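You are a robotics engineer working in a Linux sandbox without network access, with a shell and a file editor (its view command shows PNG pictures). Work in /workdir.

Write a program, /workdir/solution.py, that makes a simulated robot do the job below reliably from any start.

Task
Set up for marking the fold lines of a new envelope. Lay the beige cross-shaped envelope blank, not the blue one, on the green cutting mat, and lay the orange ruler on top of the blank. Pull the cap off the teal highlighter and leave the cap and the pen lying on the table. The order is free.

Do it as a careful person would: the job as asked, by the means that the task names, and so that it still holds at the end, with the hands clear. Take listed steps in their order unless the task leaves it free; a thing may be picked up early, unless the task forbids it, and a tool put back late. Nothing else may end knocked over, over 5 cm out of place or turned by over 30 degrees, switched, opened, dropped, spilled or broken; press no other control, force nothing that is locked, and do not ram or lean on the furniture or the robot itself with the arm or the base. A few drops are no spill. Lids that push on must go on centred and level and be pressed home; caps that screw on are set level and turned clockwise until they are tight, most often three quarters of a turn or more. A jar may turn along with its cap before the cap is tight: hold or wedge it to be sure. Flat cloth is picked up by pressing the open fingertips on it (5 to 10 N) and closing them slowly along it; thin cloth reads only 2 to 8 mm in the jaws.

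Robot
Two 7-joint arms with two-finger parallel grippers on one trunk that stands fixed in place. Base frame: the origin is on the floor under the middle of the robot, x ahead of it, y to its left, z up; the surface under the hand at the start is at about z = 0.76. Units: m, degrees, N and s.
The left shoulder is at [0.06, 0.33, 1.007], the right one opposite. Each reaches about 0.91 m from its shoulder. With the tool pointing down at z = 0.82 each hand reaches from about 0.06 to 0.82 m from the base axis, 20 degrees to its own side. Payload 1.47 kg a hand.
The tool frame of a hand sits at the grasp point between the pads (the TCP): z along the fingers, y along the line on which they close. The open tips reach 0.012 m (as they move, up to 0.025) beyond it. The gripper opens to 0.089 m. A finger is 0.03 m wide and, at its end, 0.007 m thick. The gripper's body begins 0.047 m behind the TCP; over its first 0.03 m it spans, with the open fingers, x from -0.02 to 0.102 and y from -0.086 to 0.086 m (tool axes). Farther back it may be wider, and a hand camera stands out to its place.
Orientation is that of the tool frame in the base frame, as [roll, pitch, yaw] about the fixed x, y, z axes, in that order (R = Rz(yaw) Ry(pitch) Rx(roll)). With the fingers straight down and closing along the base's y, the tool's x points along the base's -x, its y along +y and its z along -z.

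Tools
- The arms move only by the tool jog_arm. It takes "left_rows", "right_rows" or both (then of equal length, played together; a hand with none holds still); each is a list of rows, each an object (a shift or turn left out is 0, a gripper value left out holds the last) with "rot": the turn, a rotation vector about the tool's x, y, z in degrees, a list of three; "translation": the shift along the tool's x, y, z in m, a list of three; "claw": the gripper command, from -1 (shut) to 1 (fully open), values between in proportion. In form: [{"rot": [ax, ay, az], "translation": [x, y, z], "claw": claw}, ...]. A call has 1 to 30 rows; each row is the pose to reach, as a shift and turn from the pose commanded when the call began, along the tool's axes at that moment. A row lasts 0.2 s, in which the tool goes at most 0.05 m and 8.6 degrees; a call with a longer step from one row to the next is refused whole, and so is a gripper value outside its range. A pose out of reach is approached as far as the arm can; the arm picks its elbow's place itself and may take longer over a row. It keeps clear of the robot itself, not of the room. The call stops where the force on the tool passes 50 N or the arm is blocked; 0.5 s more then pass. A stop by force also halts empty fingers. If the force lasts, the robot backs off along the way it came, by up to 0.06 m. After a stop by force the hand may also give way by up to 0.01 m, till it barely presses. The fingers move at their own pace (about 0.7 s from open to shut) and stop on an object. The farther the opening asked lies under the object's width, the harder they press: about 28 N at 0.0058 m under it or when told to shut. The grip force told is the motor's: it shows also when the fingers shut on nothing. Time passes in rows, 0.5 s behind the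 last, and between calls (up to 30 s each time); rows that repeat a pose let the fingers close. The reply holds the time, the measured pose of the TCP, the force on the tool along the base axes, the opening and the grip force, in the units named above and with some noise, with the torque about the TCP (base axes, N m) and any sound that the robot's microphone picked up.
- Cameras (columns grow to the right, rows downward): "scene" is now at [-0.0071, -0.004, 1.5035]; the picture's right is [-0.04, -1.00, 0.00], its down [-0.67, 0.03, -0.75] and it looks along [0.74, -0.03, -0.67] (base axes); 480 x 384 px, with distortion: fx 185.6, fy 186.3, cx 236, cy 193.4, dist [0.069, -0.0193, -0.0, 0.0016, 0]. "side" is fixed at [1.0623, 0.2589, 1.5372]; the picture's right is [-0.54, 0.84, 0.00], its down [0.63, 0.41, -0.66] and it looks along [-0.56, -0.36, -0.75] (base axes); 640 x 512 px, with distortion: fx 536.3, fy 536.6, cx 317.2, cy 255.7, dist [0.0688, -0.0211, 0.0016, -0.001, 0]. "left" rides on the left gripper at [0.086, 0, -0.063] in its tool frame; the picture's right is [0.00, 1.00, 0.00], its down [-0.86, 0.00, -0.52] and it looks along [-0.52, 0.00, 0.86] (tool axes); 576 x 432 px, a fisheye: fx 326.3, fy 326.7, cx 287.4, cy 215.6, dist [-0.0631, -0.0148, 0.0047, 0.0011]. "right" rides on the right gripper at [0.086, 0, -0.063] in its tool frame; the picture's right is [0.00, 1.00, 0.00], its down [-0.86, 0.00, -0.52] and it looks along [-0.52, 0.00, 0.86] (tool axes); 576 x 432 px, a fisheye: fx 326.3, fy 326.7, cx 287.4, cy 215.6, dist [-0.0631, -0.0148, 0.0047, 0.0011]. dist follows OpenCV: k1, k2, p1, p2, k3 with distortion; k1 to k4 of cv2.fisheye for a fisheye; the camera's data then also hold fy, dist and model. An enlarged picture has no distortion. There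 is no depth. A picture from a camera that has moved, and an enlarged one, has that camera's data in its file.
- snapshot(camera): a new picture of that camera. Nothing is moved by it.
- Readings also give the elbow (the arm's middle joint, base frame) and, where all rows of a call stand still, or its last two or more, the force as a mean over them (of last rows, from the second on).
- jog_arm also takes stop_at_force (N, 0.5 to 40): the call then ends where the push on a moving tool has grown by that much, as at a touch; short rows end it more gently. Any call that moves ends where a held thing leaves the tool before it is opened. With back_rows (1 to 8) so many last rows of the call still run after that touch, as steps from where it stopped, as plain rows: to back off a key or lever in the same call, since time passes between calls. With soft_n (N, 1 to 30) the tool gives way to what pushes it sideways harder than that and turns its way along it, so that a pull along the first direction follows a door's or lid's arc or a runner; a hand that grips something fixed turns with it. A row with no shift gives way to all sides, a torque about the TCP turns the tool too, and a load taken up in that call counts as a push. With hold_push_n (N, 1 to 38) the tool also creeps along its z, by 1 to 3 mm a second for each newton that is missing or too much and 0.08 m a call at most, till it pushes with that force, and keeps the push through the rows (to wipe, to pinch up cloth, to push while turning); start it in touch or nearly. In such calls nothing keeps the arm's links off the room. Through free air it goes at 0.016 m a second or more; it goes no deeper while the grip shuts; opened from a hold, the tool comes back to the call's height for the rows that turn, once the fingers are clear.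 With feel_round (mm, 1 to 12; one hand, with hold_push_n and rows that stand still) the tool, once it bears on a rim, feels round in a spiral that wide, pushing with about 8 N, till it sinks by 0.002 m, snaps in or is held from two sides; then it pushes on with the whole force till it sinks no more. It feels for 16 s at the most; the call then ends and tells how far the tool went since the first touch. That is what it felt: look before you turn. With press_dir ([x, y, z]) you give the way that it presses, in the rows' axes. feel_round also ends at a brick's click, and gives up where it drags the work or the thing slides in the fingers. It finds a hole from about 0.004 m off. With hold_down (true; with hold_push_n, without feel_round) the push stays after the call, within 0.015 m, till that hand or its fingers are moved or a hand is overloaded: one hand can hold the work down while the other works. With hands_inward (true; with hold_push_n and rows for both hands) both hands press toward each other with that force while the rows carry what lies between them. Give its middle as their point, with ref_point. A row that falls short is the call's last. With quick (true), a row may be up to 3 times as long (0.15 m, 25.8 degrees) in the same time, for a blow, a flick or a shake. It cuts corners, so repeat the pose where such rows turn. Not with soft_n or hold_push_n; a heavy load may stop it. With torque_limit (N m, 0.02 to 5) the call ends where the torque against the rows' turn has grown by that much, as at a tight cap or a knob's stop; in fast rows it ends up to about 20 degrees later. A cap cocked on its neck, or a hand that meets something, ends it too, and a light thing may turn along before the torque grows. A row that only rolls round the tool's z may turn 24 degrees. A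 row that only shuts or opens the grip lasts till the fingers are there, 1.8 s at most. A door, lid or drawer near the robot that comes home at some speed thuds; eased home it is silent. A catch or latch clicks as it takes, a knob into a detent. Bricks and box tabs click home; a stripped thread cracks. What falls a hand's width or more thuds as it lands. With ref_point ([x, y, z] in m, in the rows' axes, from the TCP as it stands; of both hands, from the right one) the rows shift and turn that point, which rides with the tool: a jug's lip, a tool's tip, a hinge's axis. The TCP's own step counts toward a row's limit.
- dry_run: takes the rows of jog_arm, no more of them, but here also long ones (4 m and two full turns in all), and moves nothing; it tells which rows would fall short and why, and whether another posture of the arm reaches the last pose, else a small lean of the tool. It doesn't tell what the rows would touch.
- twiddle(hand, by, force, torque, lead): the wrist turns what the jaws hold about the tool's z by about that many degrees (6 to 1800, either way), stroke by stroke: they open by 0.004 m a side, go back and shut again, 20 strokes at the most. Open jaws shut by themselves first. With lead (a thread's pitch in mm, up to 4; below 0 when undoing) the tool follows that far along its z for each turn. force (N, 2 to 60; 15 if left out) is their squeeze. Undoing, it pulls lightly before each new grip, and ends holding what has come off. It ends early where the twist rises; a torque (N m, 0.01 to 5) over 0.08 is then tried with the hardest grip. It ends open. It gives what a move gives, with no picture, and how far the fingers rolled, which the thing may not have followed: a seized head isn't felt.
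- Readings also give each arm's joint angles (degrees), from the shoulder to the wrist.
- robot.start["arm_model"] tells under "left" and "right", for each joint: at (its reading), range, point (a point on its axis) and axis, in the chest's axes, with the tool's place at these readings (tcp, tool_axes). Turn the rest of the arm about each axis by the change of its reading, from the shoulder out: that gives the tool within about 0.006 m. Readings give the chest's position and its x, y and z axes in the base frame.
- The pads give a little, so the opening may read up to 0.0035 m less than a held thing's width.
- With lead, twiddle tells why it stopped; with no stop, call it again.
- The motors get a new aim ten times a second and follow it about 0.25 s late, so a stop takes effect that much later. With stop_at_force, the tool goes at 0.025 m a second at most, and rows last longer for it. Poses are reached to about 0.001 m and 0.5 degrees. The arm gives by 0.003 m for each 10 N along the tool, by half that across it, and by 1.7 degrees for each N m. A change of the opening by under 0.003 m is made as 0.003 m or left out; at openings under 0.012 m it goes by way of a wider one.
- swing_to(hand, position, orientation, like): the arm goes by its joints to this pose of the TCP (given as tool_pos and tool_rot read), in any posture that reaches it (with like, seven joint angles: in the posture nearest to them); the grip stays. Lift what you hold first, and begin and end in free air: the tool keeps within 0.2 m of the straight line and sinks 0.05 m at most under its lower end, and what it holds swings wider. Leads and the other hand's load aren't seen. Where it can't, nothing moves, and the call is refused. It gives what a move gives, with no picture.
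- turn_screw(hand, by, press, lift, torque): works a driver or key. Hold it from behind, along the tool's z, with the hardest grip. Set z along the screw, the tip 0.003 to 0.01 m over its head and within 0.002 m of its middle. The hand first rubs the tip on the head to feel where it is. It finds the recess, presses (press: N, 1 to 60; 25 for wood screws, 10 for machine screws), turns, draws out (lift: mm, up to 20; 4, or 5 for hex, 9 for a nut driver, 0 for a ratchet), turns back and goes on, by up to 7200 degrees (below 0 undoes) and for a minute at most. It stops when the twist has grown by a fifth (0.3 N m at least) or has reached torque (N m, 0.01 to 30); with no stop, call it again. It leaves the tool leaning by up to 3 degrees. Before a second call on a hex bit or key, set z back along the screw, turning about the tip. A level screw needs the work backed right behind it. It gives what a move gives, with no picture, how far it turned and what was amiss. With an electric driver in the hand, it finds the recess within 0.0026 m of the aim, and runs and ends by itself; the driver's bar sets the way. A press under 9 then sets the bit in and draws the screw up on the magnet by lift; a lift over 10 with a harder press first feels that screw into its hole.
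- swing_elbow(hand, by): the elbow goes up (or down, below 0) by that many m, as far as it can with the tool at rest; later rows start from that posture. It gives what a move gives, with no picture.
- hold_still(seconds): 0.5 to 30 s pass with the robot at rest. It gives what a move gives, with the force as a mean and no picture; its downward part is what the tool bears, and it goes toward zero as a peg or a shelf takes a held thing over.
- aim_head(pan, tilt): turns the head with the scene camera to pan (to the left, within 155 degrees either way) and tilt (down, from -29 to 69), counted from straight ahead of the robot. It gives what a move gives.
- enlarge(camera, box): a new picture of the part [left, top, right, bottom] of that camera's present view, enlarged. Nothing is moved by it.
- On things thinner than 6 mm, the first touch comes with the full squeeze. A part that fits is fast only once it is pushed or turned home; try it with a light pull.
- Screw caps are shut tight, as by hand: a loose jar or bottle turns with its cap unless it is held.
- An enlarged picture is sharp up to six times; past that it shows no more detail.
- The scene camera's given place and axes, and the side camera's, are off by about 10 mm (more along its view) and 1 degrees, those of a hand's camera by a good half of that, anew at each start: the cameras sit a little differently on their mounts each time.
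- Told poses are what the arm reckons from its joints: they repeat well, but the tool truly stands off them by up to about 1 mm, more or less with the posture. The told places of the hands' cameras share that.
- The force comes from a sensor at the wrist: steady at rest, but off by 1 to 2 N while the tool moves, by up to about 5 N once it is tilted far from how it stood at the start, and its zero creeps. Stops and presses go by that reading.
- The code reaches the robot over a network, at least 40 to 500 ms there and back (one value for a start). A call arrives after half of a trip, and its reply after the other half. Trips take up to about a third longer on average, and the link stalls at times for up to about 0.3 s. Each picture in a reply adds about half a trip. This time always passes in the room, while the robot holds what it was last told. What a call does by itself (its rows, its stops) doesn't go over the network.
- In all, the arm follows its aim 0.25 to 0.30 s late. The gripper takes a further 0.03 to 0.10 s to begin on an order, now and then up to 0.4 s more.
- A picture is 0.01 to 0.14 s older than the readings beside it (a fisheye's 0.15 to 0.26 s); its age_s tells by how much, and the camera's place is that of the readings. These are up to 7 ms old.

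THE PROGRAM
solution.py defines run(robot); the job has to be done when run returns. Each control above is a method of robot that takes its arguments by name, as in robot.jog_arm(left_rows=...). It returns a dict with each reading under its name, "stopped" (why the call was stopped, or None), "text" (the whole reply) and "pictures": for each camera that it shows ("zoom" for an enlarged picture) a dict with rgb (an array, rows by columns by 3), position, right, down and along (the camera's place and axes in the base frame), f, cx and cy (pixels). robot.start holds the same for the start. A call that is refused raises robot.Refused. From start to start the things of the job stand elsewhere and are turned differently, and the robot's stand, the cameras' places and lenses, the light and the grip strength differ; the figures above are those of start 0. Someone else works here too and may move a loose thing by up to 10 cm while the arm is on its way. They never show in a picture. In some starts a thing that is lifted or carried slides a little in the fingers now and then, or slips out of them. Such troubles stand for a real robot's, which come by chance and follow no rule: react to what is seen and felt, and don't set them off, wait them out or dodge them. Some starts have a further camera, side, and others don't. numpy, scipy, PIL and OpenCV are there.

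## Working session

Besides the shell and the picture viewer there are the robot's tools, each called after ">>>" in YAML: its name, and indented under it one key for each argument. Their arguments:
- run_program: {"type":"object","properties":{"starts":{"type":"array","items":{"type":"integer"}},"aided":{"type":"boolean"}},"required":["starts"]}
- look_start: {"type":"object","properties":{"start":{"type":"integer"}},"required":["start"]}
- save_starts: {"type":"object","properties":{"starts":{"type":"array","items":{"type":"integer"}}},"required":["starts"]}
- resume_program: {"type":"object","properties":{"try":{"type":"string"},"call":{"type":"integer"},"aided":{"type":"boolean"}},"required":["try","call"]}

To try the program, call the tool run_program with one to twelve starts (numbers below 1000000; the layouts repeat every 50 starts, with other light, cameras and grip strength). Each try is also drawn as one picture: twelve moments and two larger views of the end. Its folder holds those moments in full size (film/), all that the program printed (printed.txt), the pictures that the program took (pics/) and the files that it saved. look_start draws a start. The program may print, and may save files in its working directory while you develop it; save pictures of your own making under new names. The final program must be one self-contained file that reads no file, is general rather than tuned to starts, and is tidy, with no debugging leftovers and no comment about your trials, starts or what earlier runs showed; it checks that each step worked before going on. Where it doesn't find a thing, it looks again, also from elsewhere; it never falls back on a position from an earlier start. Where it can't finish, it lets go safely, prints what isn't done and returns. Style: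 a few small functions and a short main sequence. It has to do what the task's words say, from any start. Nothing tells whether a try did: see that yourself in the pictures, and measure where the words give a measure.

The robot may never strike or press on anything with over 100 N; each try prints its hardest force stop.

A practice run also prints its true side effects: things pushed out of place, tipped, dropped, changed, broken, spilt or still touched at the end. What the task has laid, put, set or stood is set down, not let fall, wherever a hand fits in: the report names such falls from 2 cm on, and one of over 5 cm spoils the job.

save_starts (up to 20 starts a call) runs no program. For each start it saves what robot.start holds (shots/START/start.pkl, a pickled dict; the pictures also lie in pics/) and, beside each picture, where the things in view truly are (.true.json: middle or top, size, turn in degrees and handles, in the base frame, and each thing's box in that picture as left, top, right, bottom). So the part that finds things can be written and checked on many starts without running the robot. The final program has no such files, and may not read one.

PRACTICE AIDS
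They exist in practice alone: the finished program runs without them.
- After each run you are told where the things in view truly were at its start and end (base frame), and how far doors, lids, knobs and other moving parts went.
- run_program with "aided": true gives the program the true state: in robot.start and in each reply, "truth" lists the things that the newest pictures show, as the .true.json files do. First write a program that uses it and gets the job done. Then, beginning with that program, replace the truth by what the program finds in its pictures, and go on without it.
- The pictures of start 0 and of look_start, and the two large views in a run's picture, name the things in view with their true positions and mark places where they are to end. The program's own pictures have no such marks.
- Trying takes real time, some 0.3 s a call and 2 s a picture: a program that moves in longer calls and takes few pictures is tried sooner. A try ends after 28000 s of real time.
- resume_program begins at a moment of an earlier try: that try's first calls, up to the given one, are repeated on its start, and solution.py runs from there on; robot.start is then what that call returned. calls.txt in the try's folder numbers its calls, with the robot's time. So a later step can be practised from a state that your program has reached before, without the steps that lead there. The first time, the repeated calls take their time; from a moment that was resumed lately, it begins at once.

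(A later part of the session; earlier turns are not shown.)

View /workdir/dev/m.png

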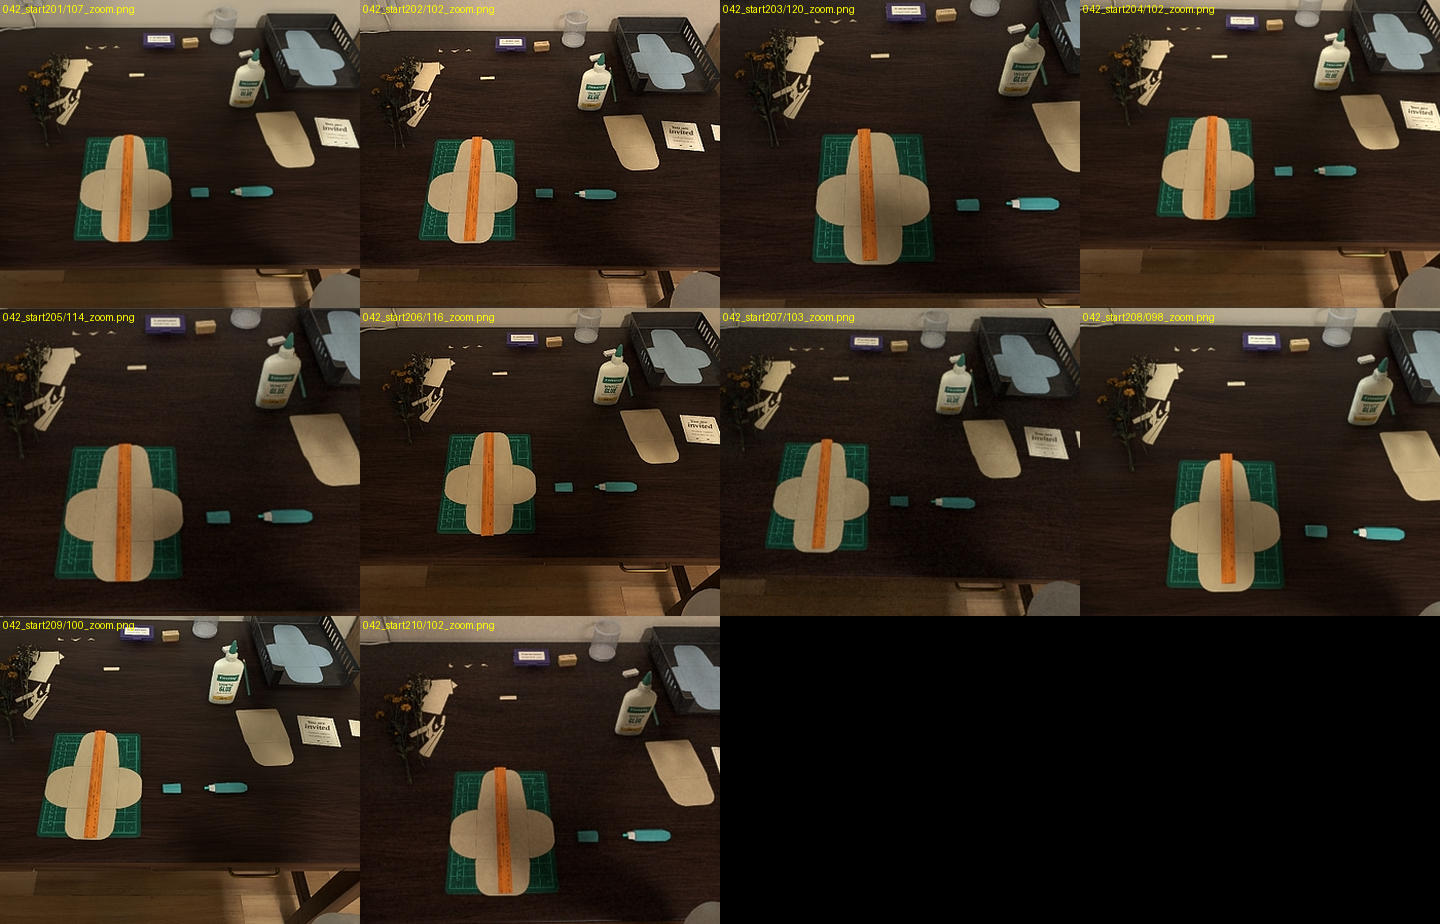

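>>> run_program:
  starts: [211,212,213,214,215,216,217,218,219,220,221,222]

```text
start 211: the program ran to its end; ended at 150 s after 81 calls; force stops 0; side effects: none; picture: runs/043_start211/film.png
truly, at the start (base frame, m): envelope blank middle [0.404, 0.267, 0.761], its own corners [[0.275, 0.338, 0.76], [0.257, 0.254, 0.76], [0.542, 0.2, 0.765], [0.557, 0.272, 0.765]], 100% lying open; green mat top [0.4, 0.001, 0.762], turned 0.0 degrees; ruler middle [0.664, -0.032, 0.761], turned -129.0 degrees; highlighter middle [0.37, -0.23, 0.768], turned -89.0 degrees; glue nozzle middle [0.683, -0.34, 0.935], turned to 0.0 degrees (shut 0.0, open 180.0); highlighter cap middle [0.369, -0.183, 0.769], turned 91.0 degrees; glue bottle middle [0.683, -0.34, 0.842], turned -90.0 degrees; finished envelope middle [0.567, -0.441, 0.761], its own corners [[0.455, -0.406, 0.76], [0.461, -0.492, 0.76], [0.544, -0.48, 0.761], [0.539, -0.406, 0.761]], 52% lying open; cutting mat middle [0.4, 0.0, 0.761], turned 0.0 degrees; right table drawer middle [0.387, -0.37, 0.664], slid to 0.0 (shut 0.0, open 0.31); long thin paper wedge middle [0.647, 0.169, 0.76], its own corners [[0.603, 0.192, 0.76], [0.599, 0.179, 0.76], [0.694, 0.151, 0.76], [0.693, 0.155, 0.76]], 100% lying open; long wide paper wedge middle [0.66, 0.176, 0.76], its own corners [[0.616, 0.208, 0.761], [0.603, 0.194, 0.76], [0.71, 0.151, 0.761], [0.616, 0.208, 0.761]], 100% lying open; paper scrap middle [0.679, 0.192, 0.76], its own corners [[0.672, 0.196, 0.76], [0.664, 0.187, 0.76], [0.69, 0.193, 0.76], [0.69, 0.193, 0.76]], 100% lying open; paper scrap middle [0.681, 0.172, 0.76], its own corners [[0.675, 0.176, 0.76], [0.675, 0.176, 0.76], [0.683, 0.167, 0.76], [0.683, 0.178, 0.76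]], 100% lying open; paper strip middle [0.681, 0.184, 0.76], its own corners [[0.653, 0.184, 0.76], [0.653, 0.184, 0.76], [0.704, 0.184, 0.76], [0.688, 0.191, 0.76]], 100% lying open; paper strip middle [0.686, 0.216, 0.76], its own corners [[0.666, 0.233, 0.76], [0.693, 0.192, 0.76], [0.708, 0.201, 0.76], [0.677, 0.239, 0.76]], 100% lying open
truly, at the end (base frame, m): envelope blank middle [0.398, -0.001, 0.763], its own corners [[0.257, 0.044, 0.763], [0.256, -0.043, 0.763], [0.547, -0.039, 0.763], [0.547, 0.035, 0.763]], 100% lying open; green mat top [0.4, 0.001, 0.762], turned 0.0 degrees; ruler middle [0.401, -0.002, 0.764], turned -180.0 degrees; highlighter middle [0.374, -0.31, 0.768], turned -88.0 degrees; finished envelope middle [0.567, -0.441, 0.761], its own corners [[0.455, -0.406, 0.76], [0.461, -0.492, 0.76], [0.544, -0.48, 0.761], [0.539, -0.406, 0.761]], 52% lying open; invitation card middle [0.57, -0.59, 0.76], its own corners [[0.523, -0.536, 0.76], [0.513, -0.633, 0.76], [0.616, -0.644, 0.76], [0.627, -0.547, 0.76]], 100% lying open; letter middle [0.61, 0.5, 0.76], its own corners [[0.501, 0.543, 0.76], [0.51, 0.438, 0.76], [0.719, 0.457, 0.76], [0.71, 0.561, 0.76]], 100% lying open; glue nozzle middle [0.683, -0.34, 0.935], turned to 0.0 degrees (shut 0.0, open 180.0); right table drawer middle [0.387, -0.37, 0.664], slid to 0.0 (shut 0.0, open 0.31); left table drawer middle [0.387, 0.37, 0.664], slid to 0.0 (shut 0.0, open 0.31); highlighter cap middle [0.372, -0.183, 0.769], turned 92.0 degrees; blank paper label middle [0.58, -0.7, 0.76], its own corners [[0.547, -0.712, 0.76], [0.606, -0.723, 0.76], [0.612, -0.688, 0.76], [0.553, -0.678, 0.76]], 100% lying open; glue bottle middle [0.683, -0.34, 0.842], turned -90.0 degrees
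truly, parts that move: glue nozzle turns from 0 (shut) to 180 (open) degrees: 0 at the start, 0 to 0 on the way, 0 at the end; right table drawer slides from 0 (shut) to 310 (open) mm: 0 at the start, 0 to 0 on the way, 0 at the end; left table drawer slides from 0 (shut) to 310 (open) mm: 0 at the start, 0 to 0 on the way, 0 at the end
All done.

start 212: the program ran to its end; ended at 130 s after 80 calls; force stops 0; side effects: none; picture: runs/043_start212/film.png
truly, at the start (base frame, m): envelope blank middle [0.454, 0.267, 0.761], its own corners [[0.325, 0.338, 0.76], [0.307, 0.254, 0.76], [0.592, 0.2, 0.765], [0.607, 0.272, 0.765]], 100% lying open; green mat top [0.45, 0.001, 0.762], turned 0.0 degrees; ruler middle [0.755, -0.047, 0.761], turned -122.0 degrees; highlighter middle [0.42, -0.23, 0.768], turned -89.0 degrees; highlighter cap middle [0.419, -0.183, 0.769], turned 91.0 degrees; glue nozzle middle [0.733, -0.34, 0.935], turned to 0.0 degrees (shut 0.0, open 180.0); cutting mat middle [0.45, 0.0, 0.761], turned 0.0 degrees; finished envelope middle [0.617, -0.441, 0.761], its own corners [[0.505, -0.406, 0.76], [0.511, -0.492, 0.76], [0.594, -0.48, 0.761], [0.589, -0.406, 0.761]], 52% lying open; glue bottle middle [0.733, -0.34, 0.842], turned -90.0 degrees; right table drawer middle [0.437, -0.37, 0.664], slid to 0.0 (shut 0.0, open 0.31); long thin paper wedge middle [0.697, 0.169, 0.76], its own corners [[0.653, 0.192, 0.76], [0.649, 0.179, 0.76], [0.744, 0.151, 0.76], [0.743, 0.155, 0.76]], 100% lying open; long wide paper wedge middle [0.71, 0.176, 0.76], its own corners [[0.666, 0.208, 0.761], [0.653, 0.194, 0.76], [0.76, 0.151, 0.761], [0.666, 0.208, 0.761]], 100% lying open; paper scrap middle [0.729, 0.192, 0.76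], its own corners [[0.722, 0.196, 0.76], [0.714, 0.187, 0.76], [0.74, 0.193, 0.76], [0.74, 0.193, 0.76]], 100% lying open; paper strip middle [0.731, 0.184, 0.76], its own corners [[0.703, 0.184, 0.76], [0.703, 0.184, 0.76], [0.754, 0.184, 0.76], [0.738, 0.191, 0.76]], 100% lying open; invitation card middle [0.62, -0.59, 0.76], its own corners [[0.573, -0.536, 0.76], [0.563, -0.633, 0.76], [0.666, -0.644, 0.76], [0.677, -0.547, 0.76]], 100% lying open; paper strip middle [0.736, 0.216, 0.76], its own corners [[0.716, 0.233, 0.76], [0.743, 0.192, 0.76], [0.758, 0.201, 0.76], [0.727, 0.239, 0.76]], 100% lying open
truly, at the end (base frame, m): envelope blank middle [0.443, 0.003, 0.763], its own corners [[0.301, 0.047, 0.763], [0.301, -0.039, 0.763], [0.592, -0.034, 0.763], [0.592, 0.04, 0.763]], 100% lying open; green mat top [0.45, 0.001, 0.762], turned 0.0 degrees; ruler middle [0.461, 0.0, 0.764], turned 179.0 degrees; highlighter middle [0.42, -0.31, 0.768], turned -90.0 degrees; finished envelope middle [0.617, -0.441, 0.761], its own corners [[0.505, -0.406, 0.76], [0.511, -0.492, 0.76], [0.594, -0.48, 0.761], [0.589, -0.406, 0.761]], 52% lying open; right table drawer middle [0.437, -0.37, 0.664], slid to 0.0 (shut 0.0, open 0.31); left table drawer middle [0.437, 0.37, 0.664], slid to 0.0 (shut 0.0, open 0.31); invitation card middle [0.62, -0.59, 0.76], its own corners [[0.573, -0.536, 0.76], [0.563, -0.633, 0.76], [0.666, -0.644, 0.76], [0.677, -0.547, 0.76]], 100% lying open; highlighter cap middle [0.42, -0.183, 0.769], turned 91.0 degrees; letter middle [0.66, 0.5, 0.76], its own corners [[0.551, 0.543, 0.76], [0.56, 0.438, 0.76], [0.769, 0.457, 0.76], [0.76, 0.561, 0.76]], 100% lying open; glue nozzle middle [0.733, -0.34, 0.935], turned to 0.0 degrees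 (shut 0.0, open 180.0); blank paper label middle [0.63, -0.7, 0.76], its own corners [[0.597, -0.712, 0.76], [0.656, -0.723, 0.76], [0.662, -0.688, 0.76], [0.603, -0.678, 0.76]], 100% lying open; glue bottle middle [0.733, -0.34, 0.842], turned -90.0 degrees
truly, parts that move: glue nozzle turns from 0 (shut) to 180 (open) degrees: 0 at the start, 0 to 0 on the way, 0 at the end; right table drawer slides from 0 (shut) to 310 (open) mm: 0 at the start, 0 to 0 on the way, 0 at the end; left table drawer slides from 0 (shut) to 310 (open) mm: 0 at the start, 0 to 0 on the way, 0 at the end
All done.

start 213: the program ran to its end; ended at 153 s after 91 calls; force stops 0; side effects: none; picture: runs/043_start213/film.png
truly, at the start (base frame, m): envelope blank middle [0.454, 0.317, 0.761], its own corners [[0.325, 0.388, 0.76], [0.307, 0.304, 0.76], [0.592, 0.25, 0.765], [0.607, 0.322, 0.765]], 100% lying open; green mat top [0.45, 0.051, 0.762], turned 0.0 degrees; ruler middle [0.793, -0.037, 0.761], turned 73.0 degrees; highlighter middle [0.42, -0.18, 0.768], turned -89.0 degrees; cutting mat middle [0.45, 0.05, 0.761], turned 0.0 degrees; highlighter cap middle [0.419, -0.133, 0.769], turned 91.0 degrees; long thin paper wedge middle [0.697, 0.219, 0.76], its own corners [[0.653, 0.242, 0.76], [0.649, 0.229, 0.76], [0.744, 0.201, 0.76], [0.743, 0.205, 0.76]], 100% lying open; long wide paper wedge middle [0.71, 0.226, 0.76], its own corners [[0.666, 0.258, 0.761], [0.653, 0.244, 0.76], [0.76, 0.201, 0.761], [0.666, 0.258, 0.761]], 100% lying open; paper scrap middle [0.729, 0.242, 0.76], its own corners [[0.722, 0.246, 0.76], [0.714, 0.237, 0.76], [0.74, 0.243, 0.76], [0.74, 0.243, 0.76]], 100% lying open; glue nozzle middle [0.733,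 -0.29, 0.935], turned to 0.0 degrees (shut 0.0, open 180.0); paper strip middle [0.731, 0.234, 0.76], its own corners [[0.703, 0.234, 0.76], [0.703, 0.234, 0.76], [0.754, 0.234, 0.76], [0.738, 0.241, 0.76]], 100% lying open; paper strip middle [0.736, 0.266, 0.76], its own corners [[0.716, 0.283, 0.76], [0.743, 0.242, 0.76], [0.758, 0.251, 0.76], [0.727, 0.289, 0.76]], 100% lying open; short paper wedge middle [0.772, 0.235, 0.76], its own corners [[0.754, 0.248, 0.76], [0.742, 0.237, 0.761], [0.796, 0.227, 0.761], [0.754, 0.248, 0.76]], 100% lying open; paper strip middle [0.779, 0.205, 0.76], its own corners [[0.762, 0.21, 0.76], [0.76, 0.201, 0.76], [0.796, 0.202, 0.76], [0.796, 0.207, 0.76]], 100% lying open; left table drawer middle [0.437, 0.42, 0.664], slid to 0.0 (shut 0.0, open 0.31); chrysanthemum spray middle [0.716, 0.326, 0.782], turned -90.0 degrees
truly, at the end (base frame, m): envelope blank middle [0.443, 0.047, 0.763], its own corners [[0.301, 0.087, 0.763], [0.303, 0.0, 0.763], [0.593, 0.014, 0.763], [0.591, 0.088, 0.763]], 100% lying open; green mat top [0.45, 0.051, 0.762], turned 0.0 degrees; ruler middle [0.453, 0.053, 0.764], turned 1.0 degrees; highlighter middle [0.425, -0.261, 0.768], turned -91.0 degrees; left table drawer middle [0.437, 0.42, 0.664], slid to 0.0 (shut 0.0, open 0.31); invitation card middle [0.62, -0.54, 0.76], its own corners [[0.573, -0.486, 0.76], [0.563, -0.583, 0.76], [0.666, -0.594, 0.76], [0.677, -0.497, 0.76]], 100% lying open; finished envelope middle [0.617, -0.391, 0.761], its own corners [[0.505, -0.356, 0.76], [0.511, -0.442, 0.76], [0.594, -0.43, 0.761], [0.589, -0.356, 0.761]], 52% lying open; right table drawer middle [0.437, -0.32, 0.664], slid to 0.0 (shut 0.0, open 0.31); letter middle [0.66, 0.55, 0.76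], its own corners [[0.551, 0.593, 0.76], [0.56, 0.488, 0.76], [0.769, 0.507, 0.76], [0.76, 0.611, 0.76]], 100% lying open; blank paper label middle [0.63, -0.65, 0.76], its own corners [[0.597, -0.662, 0.76], [0.656, -0.673, 0.76], [0.662, -0.638, 0.76], [0.603, -0.628, 0.76]], 100% lying open; glue nozzle middle [0.733, -0.29, 0.935], turned to 0.0 degrees (shut 0.0, open 180.0); highlighter cap middle [0.425, -0.134, 0.769], turned 90.0 degrees
truly, parts that move: glue nozzle turns from 0 (shut) to 180 (open) degrees: 0 at the start, 0 to 0 on the way, 0 at the end; left table drawer slides from 0 (shut) to 310 (open) mm: 0 at the start, 0 to 0 on the way, 0 at the end; right table drawer slides from 0 (shut) to 310 (open) mm: 0 at the start, 0 to 0 on the way, 0 at the end; ink pad lid turns from 0 (shut) to 125 (open) degrees: -0 at the start, -0 to -0 on the way, -0 at the end
All done.

start 214: the program ran to its end; ended at 201 s after 112 calls; force stops 0; side effects: none; picture: runs/043_start214/film.png
truly, at the start (base frame, m): envelope blank middle [0.454, 0.317, 0.761], its own corners [[0.325, 0.388, 0.76], [0.307, 0.304, 0.76], [0.592, 0.25, 0.765], [0.607, 0.322, 0.765]], 100% lying open; green mat top [0.45, 0.051, 0.762], turned 0.0 degrees; ruler middle [0.662, -0.18, 0.761], turned 0.0 degrees; highlighter middle [0.42, -0.18, 0.768], turned -89.0 degrees; cutting mat middle [0.45, 0.05, 0.761], turned 0.0 degrees; highlighter cap middle [0.419, -0.133, 0.769], turned 91.0 degrees; glue nozzle middle [0.733, -0.29, 0.935], turned to 0.0 degrees (shut 0.0, open 180.0); long thin paper wedge middle [0.697, 0.219, 0.76], its own corners [[0.653, 0.242, 0.76], [0.649, 0.229, 0.76], [0.744, 0.201, 0.76], [0.743, 0.205, 0.76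]], 100% lying open; long wide paper wedge middle [0.71, 0.226, 0.76], its own corners [[0.666, 0.258, 0.761], [0.653, 0.244, 0.76], [0.76, 0.201, 0.761], [0.666, 0.258, 0.761]], 100% lying open; finished envelope middle [0.617, -0.391, 0.761], its own corners [[0.505, -0.356, 0.76], [0.511, -0.442, 0.76], [0.594, -0.43, 0.761], [0.589, -0.356, 0.761]], 52% lying open; right table drawer middle [0.437, -0.32, 0.664], slid to 0.0 (shut 0.0, open 0.31); paper strip middle [0.731, 0.234, 0.76], its own corners [[0.703, 0.234, 0.76], [0.703, 0.234, 0.76], [0.754, 0.234, 0.76], [0.738, 0.241, 0.76]], 100% lying open; paper strip middle [0.736, 0.266, 0.76], its own corners [[0.716, 0.283, 0.76], [0.743, 0.242, 0.76], [0.758, 0.251, 0.76], [0.727, 0.289, 0.76]], 100% lying open; glue bottle middle [0.733, -0.29, 0.842], turned -90.0 degrees; short paper wedge middle [0.772, 0.235, 0.76], its own corners [[0.754, 0.248, 0.76], [0.742, 0.237, 0.761], [0.796, 0.227, 0.761], [0.754, 0.248, 0.76]], 100% lying open; paper strip middle [0.779, 0.205, 0.76], its own corners [[0.762, 0.21, 0.76], [0.76, 0.201, 0.76], [0.796, 0.202, 0.76], [0.796, 0.207, 0.76]], 100% lying open
truly, at the end (base frame, m): envelope blank middle [0.447, 0.053, 0.763], its own corners [[0.305, 0.096, 0.763], [0.305, 0.01, 0.763], [0.596, 0.016, 0.763], [0.596, 0.09, 0.763]], 100% lying open; green mat top [0.45, 0.05, 0.762], turned 0.0 degrees; ruler middle [0.456, 0.053, 0.764], turned 1.0 degrees; highlighter middle [0.419, -0.26, 0.768], turned -90.0 degrees; left table drawer middle [0.437, 0.42, 0.664], slid to 0.0 (shut 0.0, open 0.31); invitation card middle [0.62, -0.54, 0.76], its own corners [[0.573, -0.486, 0.76], [0.563, -0.583, 0.76], [0.666, -0.594, 0.76], [0.677, -0.497, 0.76]], 100%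 lying open; finished envelope middle [0.617, -0.391, 0.761], its own corners [[0.505, -0.356, 0.76], [0.511, -0.442, 0.76], [0.594, -0.43, 0.761], [0.589, -0.356, 0.761]], 52% lying open; right table drawer middle [0.437, -0.32, 0.664], slid to 0.0 (shut 0.0, open 0.31); letter middle [0.66, 0.55, 0.76], its own corners [[0.551, 0.593, 0.76], [0.56, 0.488, 0.76], [0.769, 0.507, 0.76], [0.76, 0.611, 0.76]], 100% lying open; blank paper label middle [0.63, -0.65, 0.76], its own corners [[0.597, -0.662, 0.76], [0.656, -0.673, 0.76], [0.662, -0.638, 0.76], [0.603, -0.628, 0.76]], 100% lying open; glue nozzle middle [0.733, -0.29, 0.935], turned to 0.0 degrees (shut 0.0, open 180.0); highlighter cap middle [0.419, -0.134, 0.769], turned 90.0 degrees
truly, parts that move: glue nozzle turns from 0 (shut) to 180 (open) degrees: 0 at the start, 0 to 0 on the way, 0 at the end; right table drawer slides from 0 (shut) to 310 (open) mm: 0 at the start, 0 to 0 on the way, 0 at the end; left table drawer slides from 0 (shut) to 310 (open) mm: 0 at the start, 0 to 0 on the way, 0 at the end
Setback while laying the blank on the mat: the blank caught on the edge of the mat
Setback while laying the ruler on the blank: the ruler has moved
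All done.

start 215: the program ran to its end; ended at 157 s after 80 calls; force stops 0; side effects: none; picture: runs/043_start215/film.png
truly, at the start (base frame, m): envelope blank middle [0.404, 0.367, 0.761], its own corners [[0.275, 0.438, 0.76], [0.257, 0.354, 0.76], [0.542, 0.3, 0.765], [0.557, 0.372, 0.765]], 100% lying open; green mat top [0.4, 0.101, 0.762], turned 0.0 degrees; ruler middle [0.633, -0.117, 0.761], turned -166.0 degrees; highlighter middle [0.37, -0.13, 0.768], turned -89.0 degrees; glue nozzle middle [0.683, -0.24, 0.935], turned to 0.0 degrees (shut 0.0, open 180.0); highlighter cap middle [0.369, -0.083, 0.769], turned 91.0 degrees; cutting mat middle [0.4, 0.1, 0.761], turned 0.0 degrees; finished envelope middle [0.567, -0.341, 0.761], its own corners [[0.455, -0.306, 0.76], [0.461, -0.392, 0.76], [0.544, -0.38, 0.761], [0.539, -0.306, 0.761]], 52% lying open; glue bottle middle [0.683, -0.24, 0.842], turned -90.0 degrees; right table drawer middle [0.387, -0.27, 0.664], slid to 0.0 (shut 0.0, open 0.31); long thin paper wedge middle [0.647, 0.269, 0.76], its own corners [[0.603, 0.292, 0.76], [0.599, 0.279, 0.76], [0.694, 0.251, 0.76], [0.693, 0.255, 0.76]], 100% lying open; long wide paper wedge middle [0.66, 0.276, 0.76], its own corners [[0.616, 0.308, 0.761], [0.603, 0.294, 0.76], [0.71, 0.251, 0.761], [0.616, 0.308, 0.761]], 100% lying open; paper strip middle [0.681, 0.284, 0.76], its own corners [[0.653, 0.284, 0.76], [0.653, 0.284, 0.76], [0.704, 0.284, 0.76], [0.688, 0.291, 0.76]], 100% lying open; paper strip middle [0.686, 0.316, 0.76], its own corners [[0.666, 0.333, 0.76], [0.693, 0.292, 0.76], [0.708, 0.301, 0.76], [0.677, 0.339, 0.76]], 100% lying open; invitation card middle [0.57, -0.49, 0.76], its own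 corners [[0.523, -0.436, 0.76], [0.513, -0.533, 0.76], [0.616, -0.544, 0.76], [0.627, -0.447, 0.76]], 100% lying open; paper strip middle [0.729, 0.255, 0.76], its own corners [[0.712, 0.26, 0.76], [0.71, 0.251, 0.76], [0.746, 0.252, 0.76], [0.746, 0.257, 0.76]], 100% lying open
truly, at the end (base frame, m): envelope blank middle [0.391, 0.098, 0.763], its own corners [[0.25, 0.143, 0.763], [0.249, 0.057, 0.763], [0.539, 0.059, 0.763], [0.54, 0.133, 0.763]], 100% lying open; green mat top [0.4, 0.101, 0.762], turned 0.0 degrees; ruler middle [0.409, 0.1, 0.764], turned 179.0 degrees; highlighter middle [0.37, -0.21, 0.768], turned -91.0 degrees; invitation card middle [0.57, -0.49, 0.76], its own corners [[0.523, -0.436, 0.76], [0.513, -0.533, 0.76], [0.616, -0.544, 0.76], [0.627, -0.447, 0.76]], 100% lying open; blank paper label middle [0.58, -0.6, 0.76], its own corners [[0.547, -0.612, 0.76], [0.606, -0.623, 0.76], [0.612, -0.588, 0.76], [0.553, -0.578, 0.76]], 100% lying open; finished envelope middle [0.567, -0.341, 0.761], its own corners [[0.455, -0.306, 0.76], [0.461, -0.392, 0.76], [0.544, -0.38, 0.761], [0.539, -0.306, 0.761]], 52% lying open; letter middle [0.61, 0.6, 0.76], its own corners [[0.501, 0.643, 0.76], [0.51, 0.538, 0.76], [0.719, 0.557, 0.76], [0.71, 0.661, 0.76]], 100% lying open; right table drawer middle [0.387, -0.27, 0.664], slid to 0.0 (shut 0.0, open 0.31); glue nozzle middle [0.683, -0.24, 0.935], turned to 0.0 degrees (shut 0.0, open 180.0); long wide paper wedge middle [0.66, 0.276, 0.76], its own corners [[0.616, 0.308, 0.761], [0.603, 0.294, 0.76], [0.71, 0.251, 0.761], [0.616, 0.308, 0.761]], 100% lying open; long thin paper wedge middle [0.647, 0.269, 0.76], its own corners [[0.603, 0.292, 0.76], [0.599, 0.279, 0.76], [0.694, 0.251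, 0.76], [0.693, 0.255, 0.76]], 100% lying open; paper strip middle [0.686, 0.316, 0.76], its own corners [[0.666, 0.333, 0.76], [0.693, 0.292, 0.76], [0.708, 0.301, 0.76], [0.677, 0.339, 0.76]], 100% lying open; chrysanthemum spray middle [0.666, 0.376, 0.782], turned -90.0 degrees; glue bottle middle [0.683, -0.24, 0.842], turned -90.0 degrees
truly, parts that move: glue nozzle turns from 0 (shut) to 180 (open) degrees: 0 at the start, 0 to 0 on the way, 0 at the end; right table drawer slides from 0 (shut) to 310 (open) mm: 0 at the start, 0 to 0 on the way, 0 at the end; left table drawer slides from 0 (shut) to 310 (open) mm: 0 at the start, 0 to 0 on the way, 0 at the end
All done.

start 216: the program ran to its end; ended at 208 s after 112 calls; force stops 0; side effects: none; picture: runs/043_start216/film.png
truly, at the start (base frame, m): envelope blank middle [0.454, 0.317, 0.761], its own corners [[0.325, 0.388, 0.76], [0.307, 0.304, 0.76], [0.592, 0.25, 0.765], [0.607, 0.322, 0.765]], 100% lying open; green mat top [0.45, 0.051, 0.762], turned 0.0 degrees; ruler middle [0.66, -0.165, 0.761], turned 23.0 degrees; highlighter middle [0.42, -0.18, 0.768], turned -89.0 degrees; highlighter cap middle [0.419, -0.133, 0.769], turned 91.0 degrees; glue nozzle middle [0.733, -0.29, 0.935], turned to 0.0 degrees (shut 0.0, open 180.0); cutting mat middle [0.45, 0.05, 0.761], turned 0.0 degrees; finished envelope middle [0.617, -0.391, 0.761], its own corners [[0.505, -0.356, 0.76], [0.511, -0.442, 0.76], [0.594, -0.43, 0.761], [0.589, -0.356, 0.761]], 52% lying open; glue bottle middle [0.733, -0.29, 0.842], turned -90.0 degrees; right table drawer middle [0.437, -0.32, 0.664], slid to 0.0 (shut 0.0, open 0.31); long thin paper wedge middle [0.697, 0.219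, 0.76], its own corners [[0.653, 0.242, 0.76], [0.649, 0.229, 0.76], [0.744, 0.201, 0.76], [0.743, 0.205, 0.76]], 100% lying open; long wide paper wedge middle [0.71, 0.226, 0.76], its own corners [[0.666, 0.258, 0.761], [0.653, 0.244, 0.76], [0.76, 0.201, 0.761], [0.666, 0.258, 0.761]], 100% lying open; paper scrap middle [0.731, 0.222, 0.76], its own corners [[0.725, 0.226, 0.76], [0.725, 0.226, 0.76], [0.733, 0.217, 0.76], [0.733, 0.228, 0.76]], 100% lying open; paper scrap middle [0.729, 0.242, 0.76], its own corners [[0.722, 0.246, 0.76], [0.714, 0.237, 0.76], [0.74, 0.243, 0.76], [0.74, 0.243, 0.76]], 100% lying open; paper strip middle [0.731, 0.234, 0.76], its own corners [[0.703, 0.234, 0.76], [0.703, 0.234, 0.76], [0.754, 0.234, 0.76], [0.738, 0.241, 0.76]], 100% lying open; invitation card middle [0.62, -0.54, 0.76], its own corners [[0.573, -0.486, 0.76], [0.563, -0.583, 0.76], [0.666, -0.594, 0.76], [0.677, -0.497, 0.76]], 100% lying open
truly, at the end (base frame, m): envelope blank middle [0.445, 0.047, 0.763], its own corners [[0.303, 0.089, 0.763], [0.303, 0.003, 0.763], [0.594, 0.01, 0.763], [0.593, 0.084, 0.763]], 100% lying open; green mat top [0.45, 0.05, 0.762], turned 0.0 degrees; ruler middle [0.454, 0.049, 0.764], turned 1.0 degrees; highlighter middle [0.426, -0.26, 0.768], turned -89.0 degrees; left table drawer middle [0.437, 0.42, 0.664], slid to 0.0 (shut 0.0, open 0.31); invitation card middle [0.62, -0.54, 0.76], its own corners [[0.573, -0.486, 0.76], [0.563, -0.583, 0.76], [0.666, -0.594, 0.76], [0.677, -0.497, 0.76]], 100% lying open; finished envelope middle [0.617, -0.391, 0.761], its own corners [[0.505, -0.356, 0.76], [0.511, -0.442, 0.76], [0.594, -0.43, 0.761], [0.589, -0.356, 0.761]], 52% lying open; right table drawer middle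 [0.437, -0.32, 0.664], slid to 0.0 (shut 0.0, open 0.31); letter middle [0.66, 0.55, 0.76], its own corners [[0.551, 0.593, 0.76], [0.56, 0.488, 0.76], [0.769, 0.507, 0.76], [0.76, 0.611, 0.76]], 100% lying open; blank paper label middle [0.63, -0.65, 0.76], its own corners [[0.597, -0.662, 0.76], [0.656, -0.673, 0.76], [0.662, -0.638, 0.76], [0.603, -0.628, 0.76]], 100% lying open; glue nozzle middle [0.733, -0.29, 0.935], turned to 0.0 degrees (shut 0.0, open 180.0); highlighter cap middle [0.423, -0.134, 0.769], turned 92.0 degrees
truly, parts that move: glue nozzle turns from 0 (shut) to 180 (open) degrees: 0 at the start, 0 to 0 on the way, 0 at the end; right table drawer slides from 0 (shut) to 310 (open) mm: 0 at the start, 0 to 0 on the way, 0 at the end; left table drawer slides from 0 (shut) to 310 (open) mm: 0 at the start, 0 to 0 on the way, 0 at the end
Setback while laying the ruler on the blank: the ruler has moved
All done.

start 217: the program ran to its end; ended at 282 s after 169 calls; force stops 0; side effects: none; picture: runs/043_start217/film.png
truly, at the start (base frame, m): envelope blank middle [0.454, 0.317, 0.761], its own corners [[0.325, 0.388, 0.76], [0.307, 0.304, 0.76], [0.592, 0.25, 0.765], [0.607, 0.322, 0.765]], 100% lying open; green mat top [0.45, 0.051, 0.762], turned 0.0 degrees; ruler middle [0.664, -0.016, 0.761], turned -105.0 degrees; highlighter middle [0.42, -0.18, 0.768], turned -89.0 degrees; highlighter cap middle [0.419, -0.133, 0.769], turned 91.0 degrees; cutting mat middle [0.45, 0.05, 0.761], turned 0.0 degrees; glue nozzle middle [0.733, -0.29, 0.935], turned to 0.0 degrees (shut 0.0, open 180.0); glue bottle middle [0.733, -0.29, 0.842], turned -90.0 degrees; finished envelope middle [0.617, -0.391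, 0.761], its own corners [[0.505, -0.356, 0.76], [0.511, -0.442, 0.76], [0.594, -0.43, 0.761], [0.589, -0.356, 0.761]], 52% lying open; right table drawer middle [0.437, -0.32, 0.664], slid to 0.0 (shut 0.0, open 0.31); long thin paper wedge middle [0.697, 0.219, 0.76], its own corners [[0.653, 0.242, 0.76], [0.649, 0.229, 0.76], [0.744, 0.201, 0.76], [0.743, 0.205, 0.76]], 100% lying open; long wide paper wedge middle [0.71, 0.226, 0.76], its own corners [[0.666, 0.258, 0.761], [0.653, 0.244, 0.76], [0.76, 0.201, 0.761], [0.666, 0.258, 0.761]], 100% lying open; paper scrap middle [0.731, 0.222, 0.76], its own corners [[0.725, 0.226, 0.76], [0.725, 0.226, 0.76], [0.733, 0.217, 0.76], [0.733, 0.228, 0.76]], 100% lying open; paper scrap middle [0.729, 0.242, 0.76], its own corners [[0.722, 0.246, 0.76], [0.714, 0.237, 0.76], [0.74, 0.243, 0.76], [0.74, 0.243, 0.76]], 100% lying open; paper strip middle [0.731, 0.234, 0.76], its own corners [[0.703, 0.234, 0.76], [0.703, 0.234, 0.76], [0.754, 0.234, 0.76], [0.738, 0.241, 0.76]], 100% lying open; paper strip middle [0.736, 0.266, 0.76], its own corners [[0.716, 0.283, 0.76], [0.743, 0.242, 0.76], [0.758, 0.251, 0.76], [0.727, 0.289, 0.76]], 100% lying open
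truly, at the end (base frame, m): envelope blank middle [0.438, 0.059, 0.763], its own corners [[0.298, 0.106, 0.763], [0.295, 0.02, 0.763], [0.586, 0.019, 0.764], [0.587, 0.091, 0.765]], 100% lying open; green mat top [0.45, 0.051, 0.762], turned 0.0 degrees; ruler middle [0.451, 0.056, 0.765], turned -179.0 degrees; highlighter middle [0.421, -0.261, 0.768], turned -91.0 degrees; left table drawer middle [0.437, 0.42, 0.664], slid to 0.0 (shut 0.0, open 0.31); invitation card middle [0.62, -0.54, 0.76], its own corners [[0.573, -0.486, 0.76], [0.563, -0.583, 0.76], [0.666, -0.594, 0.76], [0.677, -0.497, 0.76]], 100% lying open; finished envelope middle [0.617, -0.391, 0.761], its own corners [[0.505, -0.356, 0.76], [0.511, -0.442, 0.76], [0.594, -0.43, 0.761], [0.589, -0.356, 0.761]], 52% lying open; right table drawer middle [0.437, -0.32, 0.664], slid to 0.0 (shut 0.0, open 0.31); letter middle [0.66, 0.55, 0.76], its own corners [[0.551, 0.593, 0.76], [0.56, 0.488, 0.76], [0.769, 0.507, 0.76], [0.76, 0.611, 0.76]], 100% lying open; blank paper label middle [0.63, -0.65, 0.76], its own corners [[0.597, -0.662, 0.76], [0.656, -0.673, 0.76], [0.662, -0.638, 0.76], [0.603, -0.628, 0.76]], 100% lying open; glue nozzle middle [0.733, -0.29, 0.935], turned to 0.0 degrees (shut 0.0, open 180.0); highlighter cap middle [0.421, -0.133, 0.769], turned 89.0 degrees
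truly, parts that move: glue nozzle turns from 0 (shut) to 180 (open) degrees: 0 at the start, 0 to 0 on the way, 0 at the end; right table drawer slides from 0 (shut) to 310 (open) mm: 0 at the start, 0 to 0 on the way, 0 at the end; left table drawer slides from 0 (shut) to 310 (open) mm: 0 at the start, 0 to 0 on the way, 0 at the end
Setback while laying the ruler on the blank: stopped in row 11 (right hand): the held thing left the tool; the commanded pose is now the measured one
Setback while laying the ruler on the blank: stopped in row 6 (right hand): the held thing left the tool; the commanded pose is now the measured one
All done.

start 218: the program ran to its end; ended at 155 s after 81 calls; force stops 0; side effects: none; picture: runs/043_start218/film.png
truly, at the start (base frame, m): envelope blank middle [0.404, 0.317, 0.761], its own corners [[0.275, 0.388, 0.76], [0.257, 0.304, 0.76], [0.542, 0.25, 0.765], [0.557, 0.322, 0.765]], 100% lying open; green mat top [0.4, 0.051, 0.762], turned 0.0 degrees; ruler middle [0.642, -0.035, 0.761], turned 54.0 degrees; highlighter middle [0.37, -0.18, 0.768], turned -89.0 degrees; cutting mat middle [0.4, 0.05, 0.761], turned 0.0 degrees; highlighter cap middle [0.369, -0.133, 0.769], turned 91.0 degrees; glue nozzle middle [0.683, -0.29, 0.935], turned to 0.0 degrees (shut 0.0, open 180.0); long thin paper wedge middle [0.647, 0.219, 0.76], its own corners [[0.603, 0.242, 0.76], [0.599, 0.229, 0.76], [0.694, 0.201, 0.76], [0.693, 0.205, 0.76]], 100% lying open; long wide paper wedge middle [0.66, 0.226, 0.76], its own corners [[0.616, 0.258, 0.761], [0.603, 0.244, 0.76], [0.71, 0.201, 0.761], [0.616, 0.258, 0.761]], 100% lying open; finished envelope middle [0.567, -0.391, 0.761], its own corners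 [[0.455, -0.356, 0.76], [0.461, -0.442, 0.76], [0.544, -0.43, 0.761], [0.539, -0.356, 0.761]], 52% lying open; paper strip middle [0.681, 0.234, 0.76], its own corners [[0.653, 0.234, 0.76], [0.653, 0.234, 0.76], [0.704, 0.234, 0.76], [0.688, 0.241, 0.76]], 100% lying open; glue bottle middle [0.683, -0.29, 0.842], turned -90.0 degrees; paper strip middle [0.686, 0.266, 0.76], its own corners [[0.666, 0.283, 0.76], [0.693, 0.242, 0.76], [0.708, 0.251, 0.76], [0.677, 0.289, 0.76]], 100% lying open; right table drawer middle [0.387, -0.32, 0.664], slid to 0.0 (shut 0.0, open 0.31); short paper wedge middle [0.722, 0.235, 0.76], its own corners [[0.704, 0.248, 0.76], [0.692, 0.237, 0.761], [0.746, 0.227, 0.761], [0.704, 0.248, 0.76]], 100% lying open; paper strip middle [0.729, 0.205, 0.76], its own corners [[0.712, 0.21, 0.76], [0.71, 0.201, 0.76], [0.746, 0.202, 0.76], [0.746, 0.207, 0.76]], 100% lying open
truly, at the end (base frame, m): envelope blank middle [0.395, 0.052, 0.763], its own corners [[0.252, 0.092, 0.763], [0.254, 0.006, 0.763], [0.544, 0.019, 0.763], [0.543, 0.092, 0.763]], 100% lying open; green mat top [0.4, 0.051, 0.762], turned 0.0 degrees; ruler middle [0.398, 0.051, 0.764], turned 1.0 degrees; highlighter middle [0.366, -0.26, 0.768], turned -90.0 degrees; invitation card middle [0.57, -0.54, 0.76], its own corners [[0.523, -0.486, 0.76], [0.513, -0.583, 0.76], [0.616, -0.594, 0.76], [0.627, -0.497, 0.76]], 100% lying open; finished envelope middle [0.567, -0.391, 0.761], its own corners [[0.455, -0.356, 0.76], [0.461, -0.442, 0.76], [0.544, -0.43, 0.761], [0.539, -0.356, 0.761]], 52% lying open; left table drawer middle [0.387, 0.42, 0.664], slid to 0.0 (shut 0.0, open 0.31); letter middle [0.61, 0.55, 0.76], its own corners [[0.501, 0.593, 0.76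], [0.51, 0.488, 0.76], [0.719, 0.507, 0.76], [0.71, 0.611, 0.76]], 100% lying open; blank paper label middle [0.58, -0.65, 0.76], its own corners [[0.547, -0.662, 0.76], [0.606, -0.673, 0.76], [0.612, -0.638, 0.76], [0.553, -0.628, 0.76]], 100% lying open; glue nozzle middle [0.683, -0.29, 0.935], turned to 0.0 degrees (shut 0.0, open 180.0); right table drawer middle [0.387, -0.32, 0.664], slid to 0.0 (shut 0.0, open 0.31); glue bottle middle [0.683, -0.29, 0.842], turned -90.0 degrees; highlighter cap middle [0.365, -0.134, 0.769], turned 91.0 degrees
truly, parts that move: glue nozzle turns from 0 (shut) to 180 (open) degrees: 0 at the start, 0 to 0 on the way, 0 at the end; right table drawer slides from 0 (shut) to 310 (open) mm: 0 at the start, 0 to 0 on the way, 0 at the end; left table drawer slides from 0 (shut) to 310 (open) mm: 0 at the start, 0 to 0 on the way, 0 at the end
All done.

start 219: the program ran to its end; ended at 132 s after 80 calls; force stops 0; side effects: none; picture: runs/043_start219/film.png
truly, at the start (base frame, m): envelope blank middle [0.454, 0.367, 0.761], its own corners [[0.324, 0.438, 0.76], [0.307, 0.354, 0.76], [0.592, 0.3, 0.765], [0.607, 0.372, 0.765]], 100% lying open; green mat top [0.45, 0.101, 0.762], turned 0.0 degrees; ruler middle [0.695, 0.025, 0.761], turned 39.0 degrees; highlighter middle [0.42, -0.13, 0.768], turned -89.0 degrees; glue nozzle middle [0.733, -0.24, 0.935], turned to 0.0 degrees (shut 0.0, open 180.0); highlighter cap middle [0.419, -0.083, 0.769], turned 91.0 degrees; finished envelope middle [0.618, -0.341, 0.761], its own corners [[0.505, -0.306, 0.76], [0.511, -0.392, 0.76], [0.595, -0.38, 0.761], [0.589, -0.306, 0.761]], 52% lying open; glue bottle middle [0.733, -0.24, 0.842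], turned -90.0 degrees; cutting mat middle [0.45, 0.1, 0.761], turned 0.0 degrees; right table drawer middle [0.437, -0.27, 0.664], slid to 0.0 (shut 0.0, open 0.31); invitation card middle [0.62, -0.49, 0.76], its own corners [[0.573, -0.436, 0.76], [0.563, -0.533, 0.76], [0.667, -0.544, 0.76], [0.677, -0.447, 0.76]], 100% lying open; bone folder middle [0.825, -0.275, 0.763], turned -8.0 degrees; long thin paper wedge middle [0.697, 0.269, 0.76], its own corners [[0.653, 0.292, 0.76], [0.649, 0.279, 0.76], [0.744, 0.251, 0.76], [0.743, 0.255, 0.76]], 100% lying open; long wide paper wedge middle [0.71, 0.276, 0.76], its own corners [[0.666, 0.308, 0.761], [0.653, 0.294, 0.76], [0.76, 0.251, 0.761], [0.666, 0.308, 0.761]], 100% lying open; pencil middle [0.84, -0.332, 0.764], turned -4.0 degrees; paper scrap middle [0.729, 0.292, 0.76], its own corners [[0.722, 0.296, 0.76], [0.714, 0.287, 0.76], [0.74, 0.293, 0.76], [0.74, 0.294, 0.76]], 100% lying open
truly, at the end (base frame, m): envelope blank middle [0.445, 0.092, 0.763], its own corners [[0.303, 0.135, 0.763], [0.303, 0.049, 0.763], [0.594, 0.055, 0.763], [0.594, 0.128, 0.763]], 100% lying open; green mat top [0.45, 0.101, 0.762], turned 0.0 degrees; ruler middle [0.453, 0.089, 0.764], turned 1.0 degrees; highlighter middle [0.416, -0.21, 0.768], turned -91.0 degrees; left table drawer middle [0.437, 0.47, 0.664], slid to 0.0 (shut 0.0, open 0.31); invitation card middle [0.62, -0.49, 0.76], its own corners [[0.573, -0.436, 0.76], [0.563, -0.533, 0.76], [0.667, -0.544, 0.76], [0.677, -0.447, 0.76]], 100% lying open; finished envelope middle [0.618, -0.341, 0.761], its own corners [[0.505, -0.306, 0.76], [0.511, -0.392, 0.76], [0.595, -0.38, 0.761], [0.589, -0.306, 0.761]], 52% lying open; blank paper label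 middle [0.63, -0.6, 0.76], its own corners [[0.597, -0.612, 0.76], [0.657, -0.622, 0.76], [0.663, -0.588, 0.76], [0.603, -0.578, 0.76]], 100% lying open; letter middle [0.66, 0.6, 0.76], its own corners [[0.551, 0.643, 0.76], [0.56, 0.539, 0.76], [0.769, 0.557, 0.76], [0.76, 0.661, 0.76]], 100% lying open; right table drawer middle [0.437, -0.27, 0.664], slid to 0.0 (shut 0.0, open 0.31); glue nozzle middle [0.733, -0.24, 0.935], turned to 0.0 degrees (shut 0.0, open 180.0)
truly, parts that move: glue nozzle turns from 0 (shut) to 180 (open) degrees: 0 at the start, 0 to 0 on the way, 0 at the end; right table drawer slides from 0 (shut) to 310 (open) mm: 0 at the start, 0 to 0 on the way, 0 at the end; left table drawer slides from 0 (shut) to 310 (open) mm: 0 at the start, 0 to 0 on the way, 0 at the end
All done.

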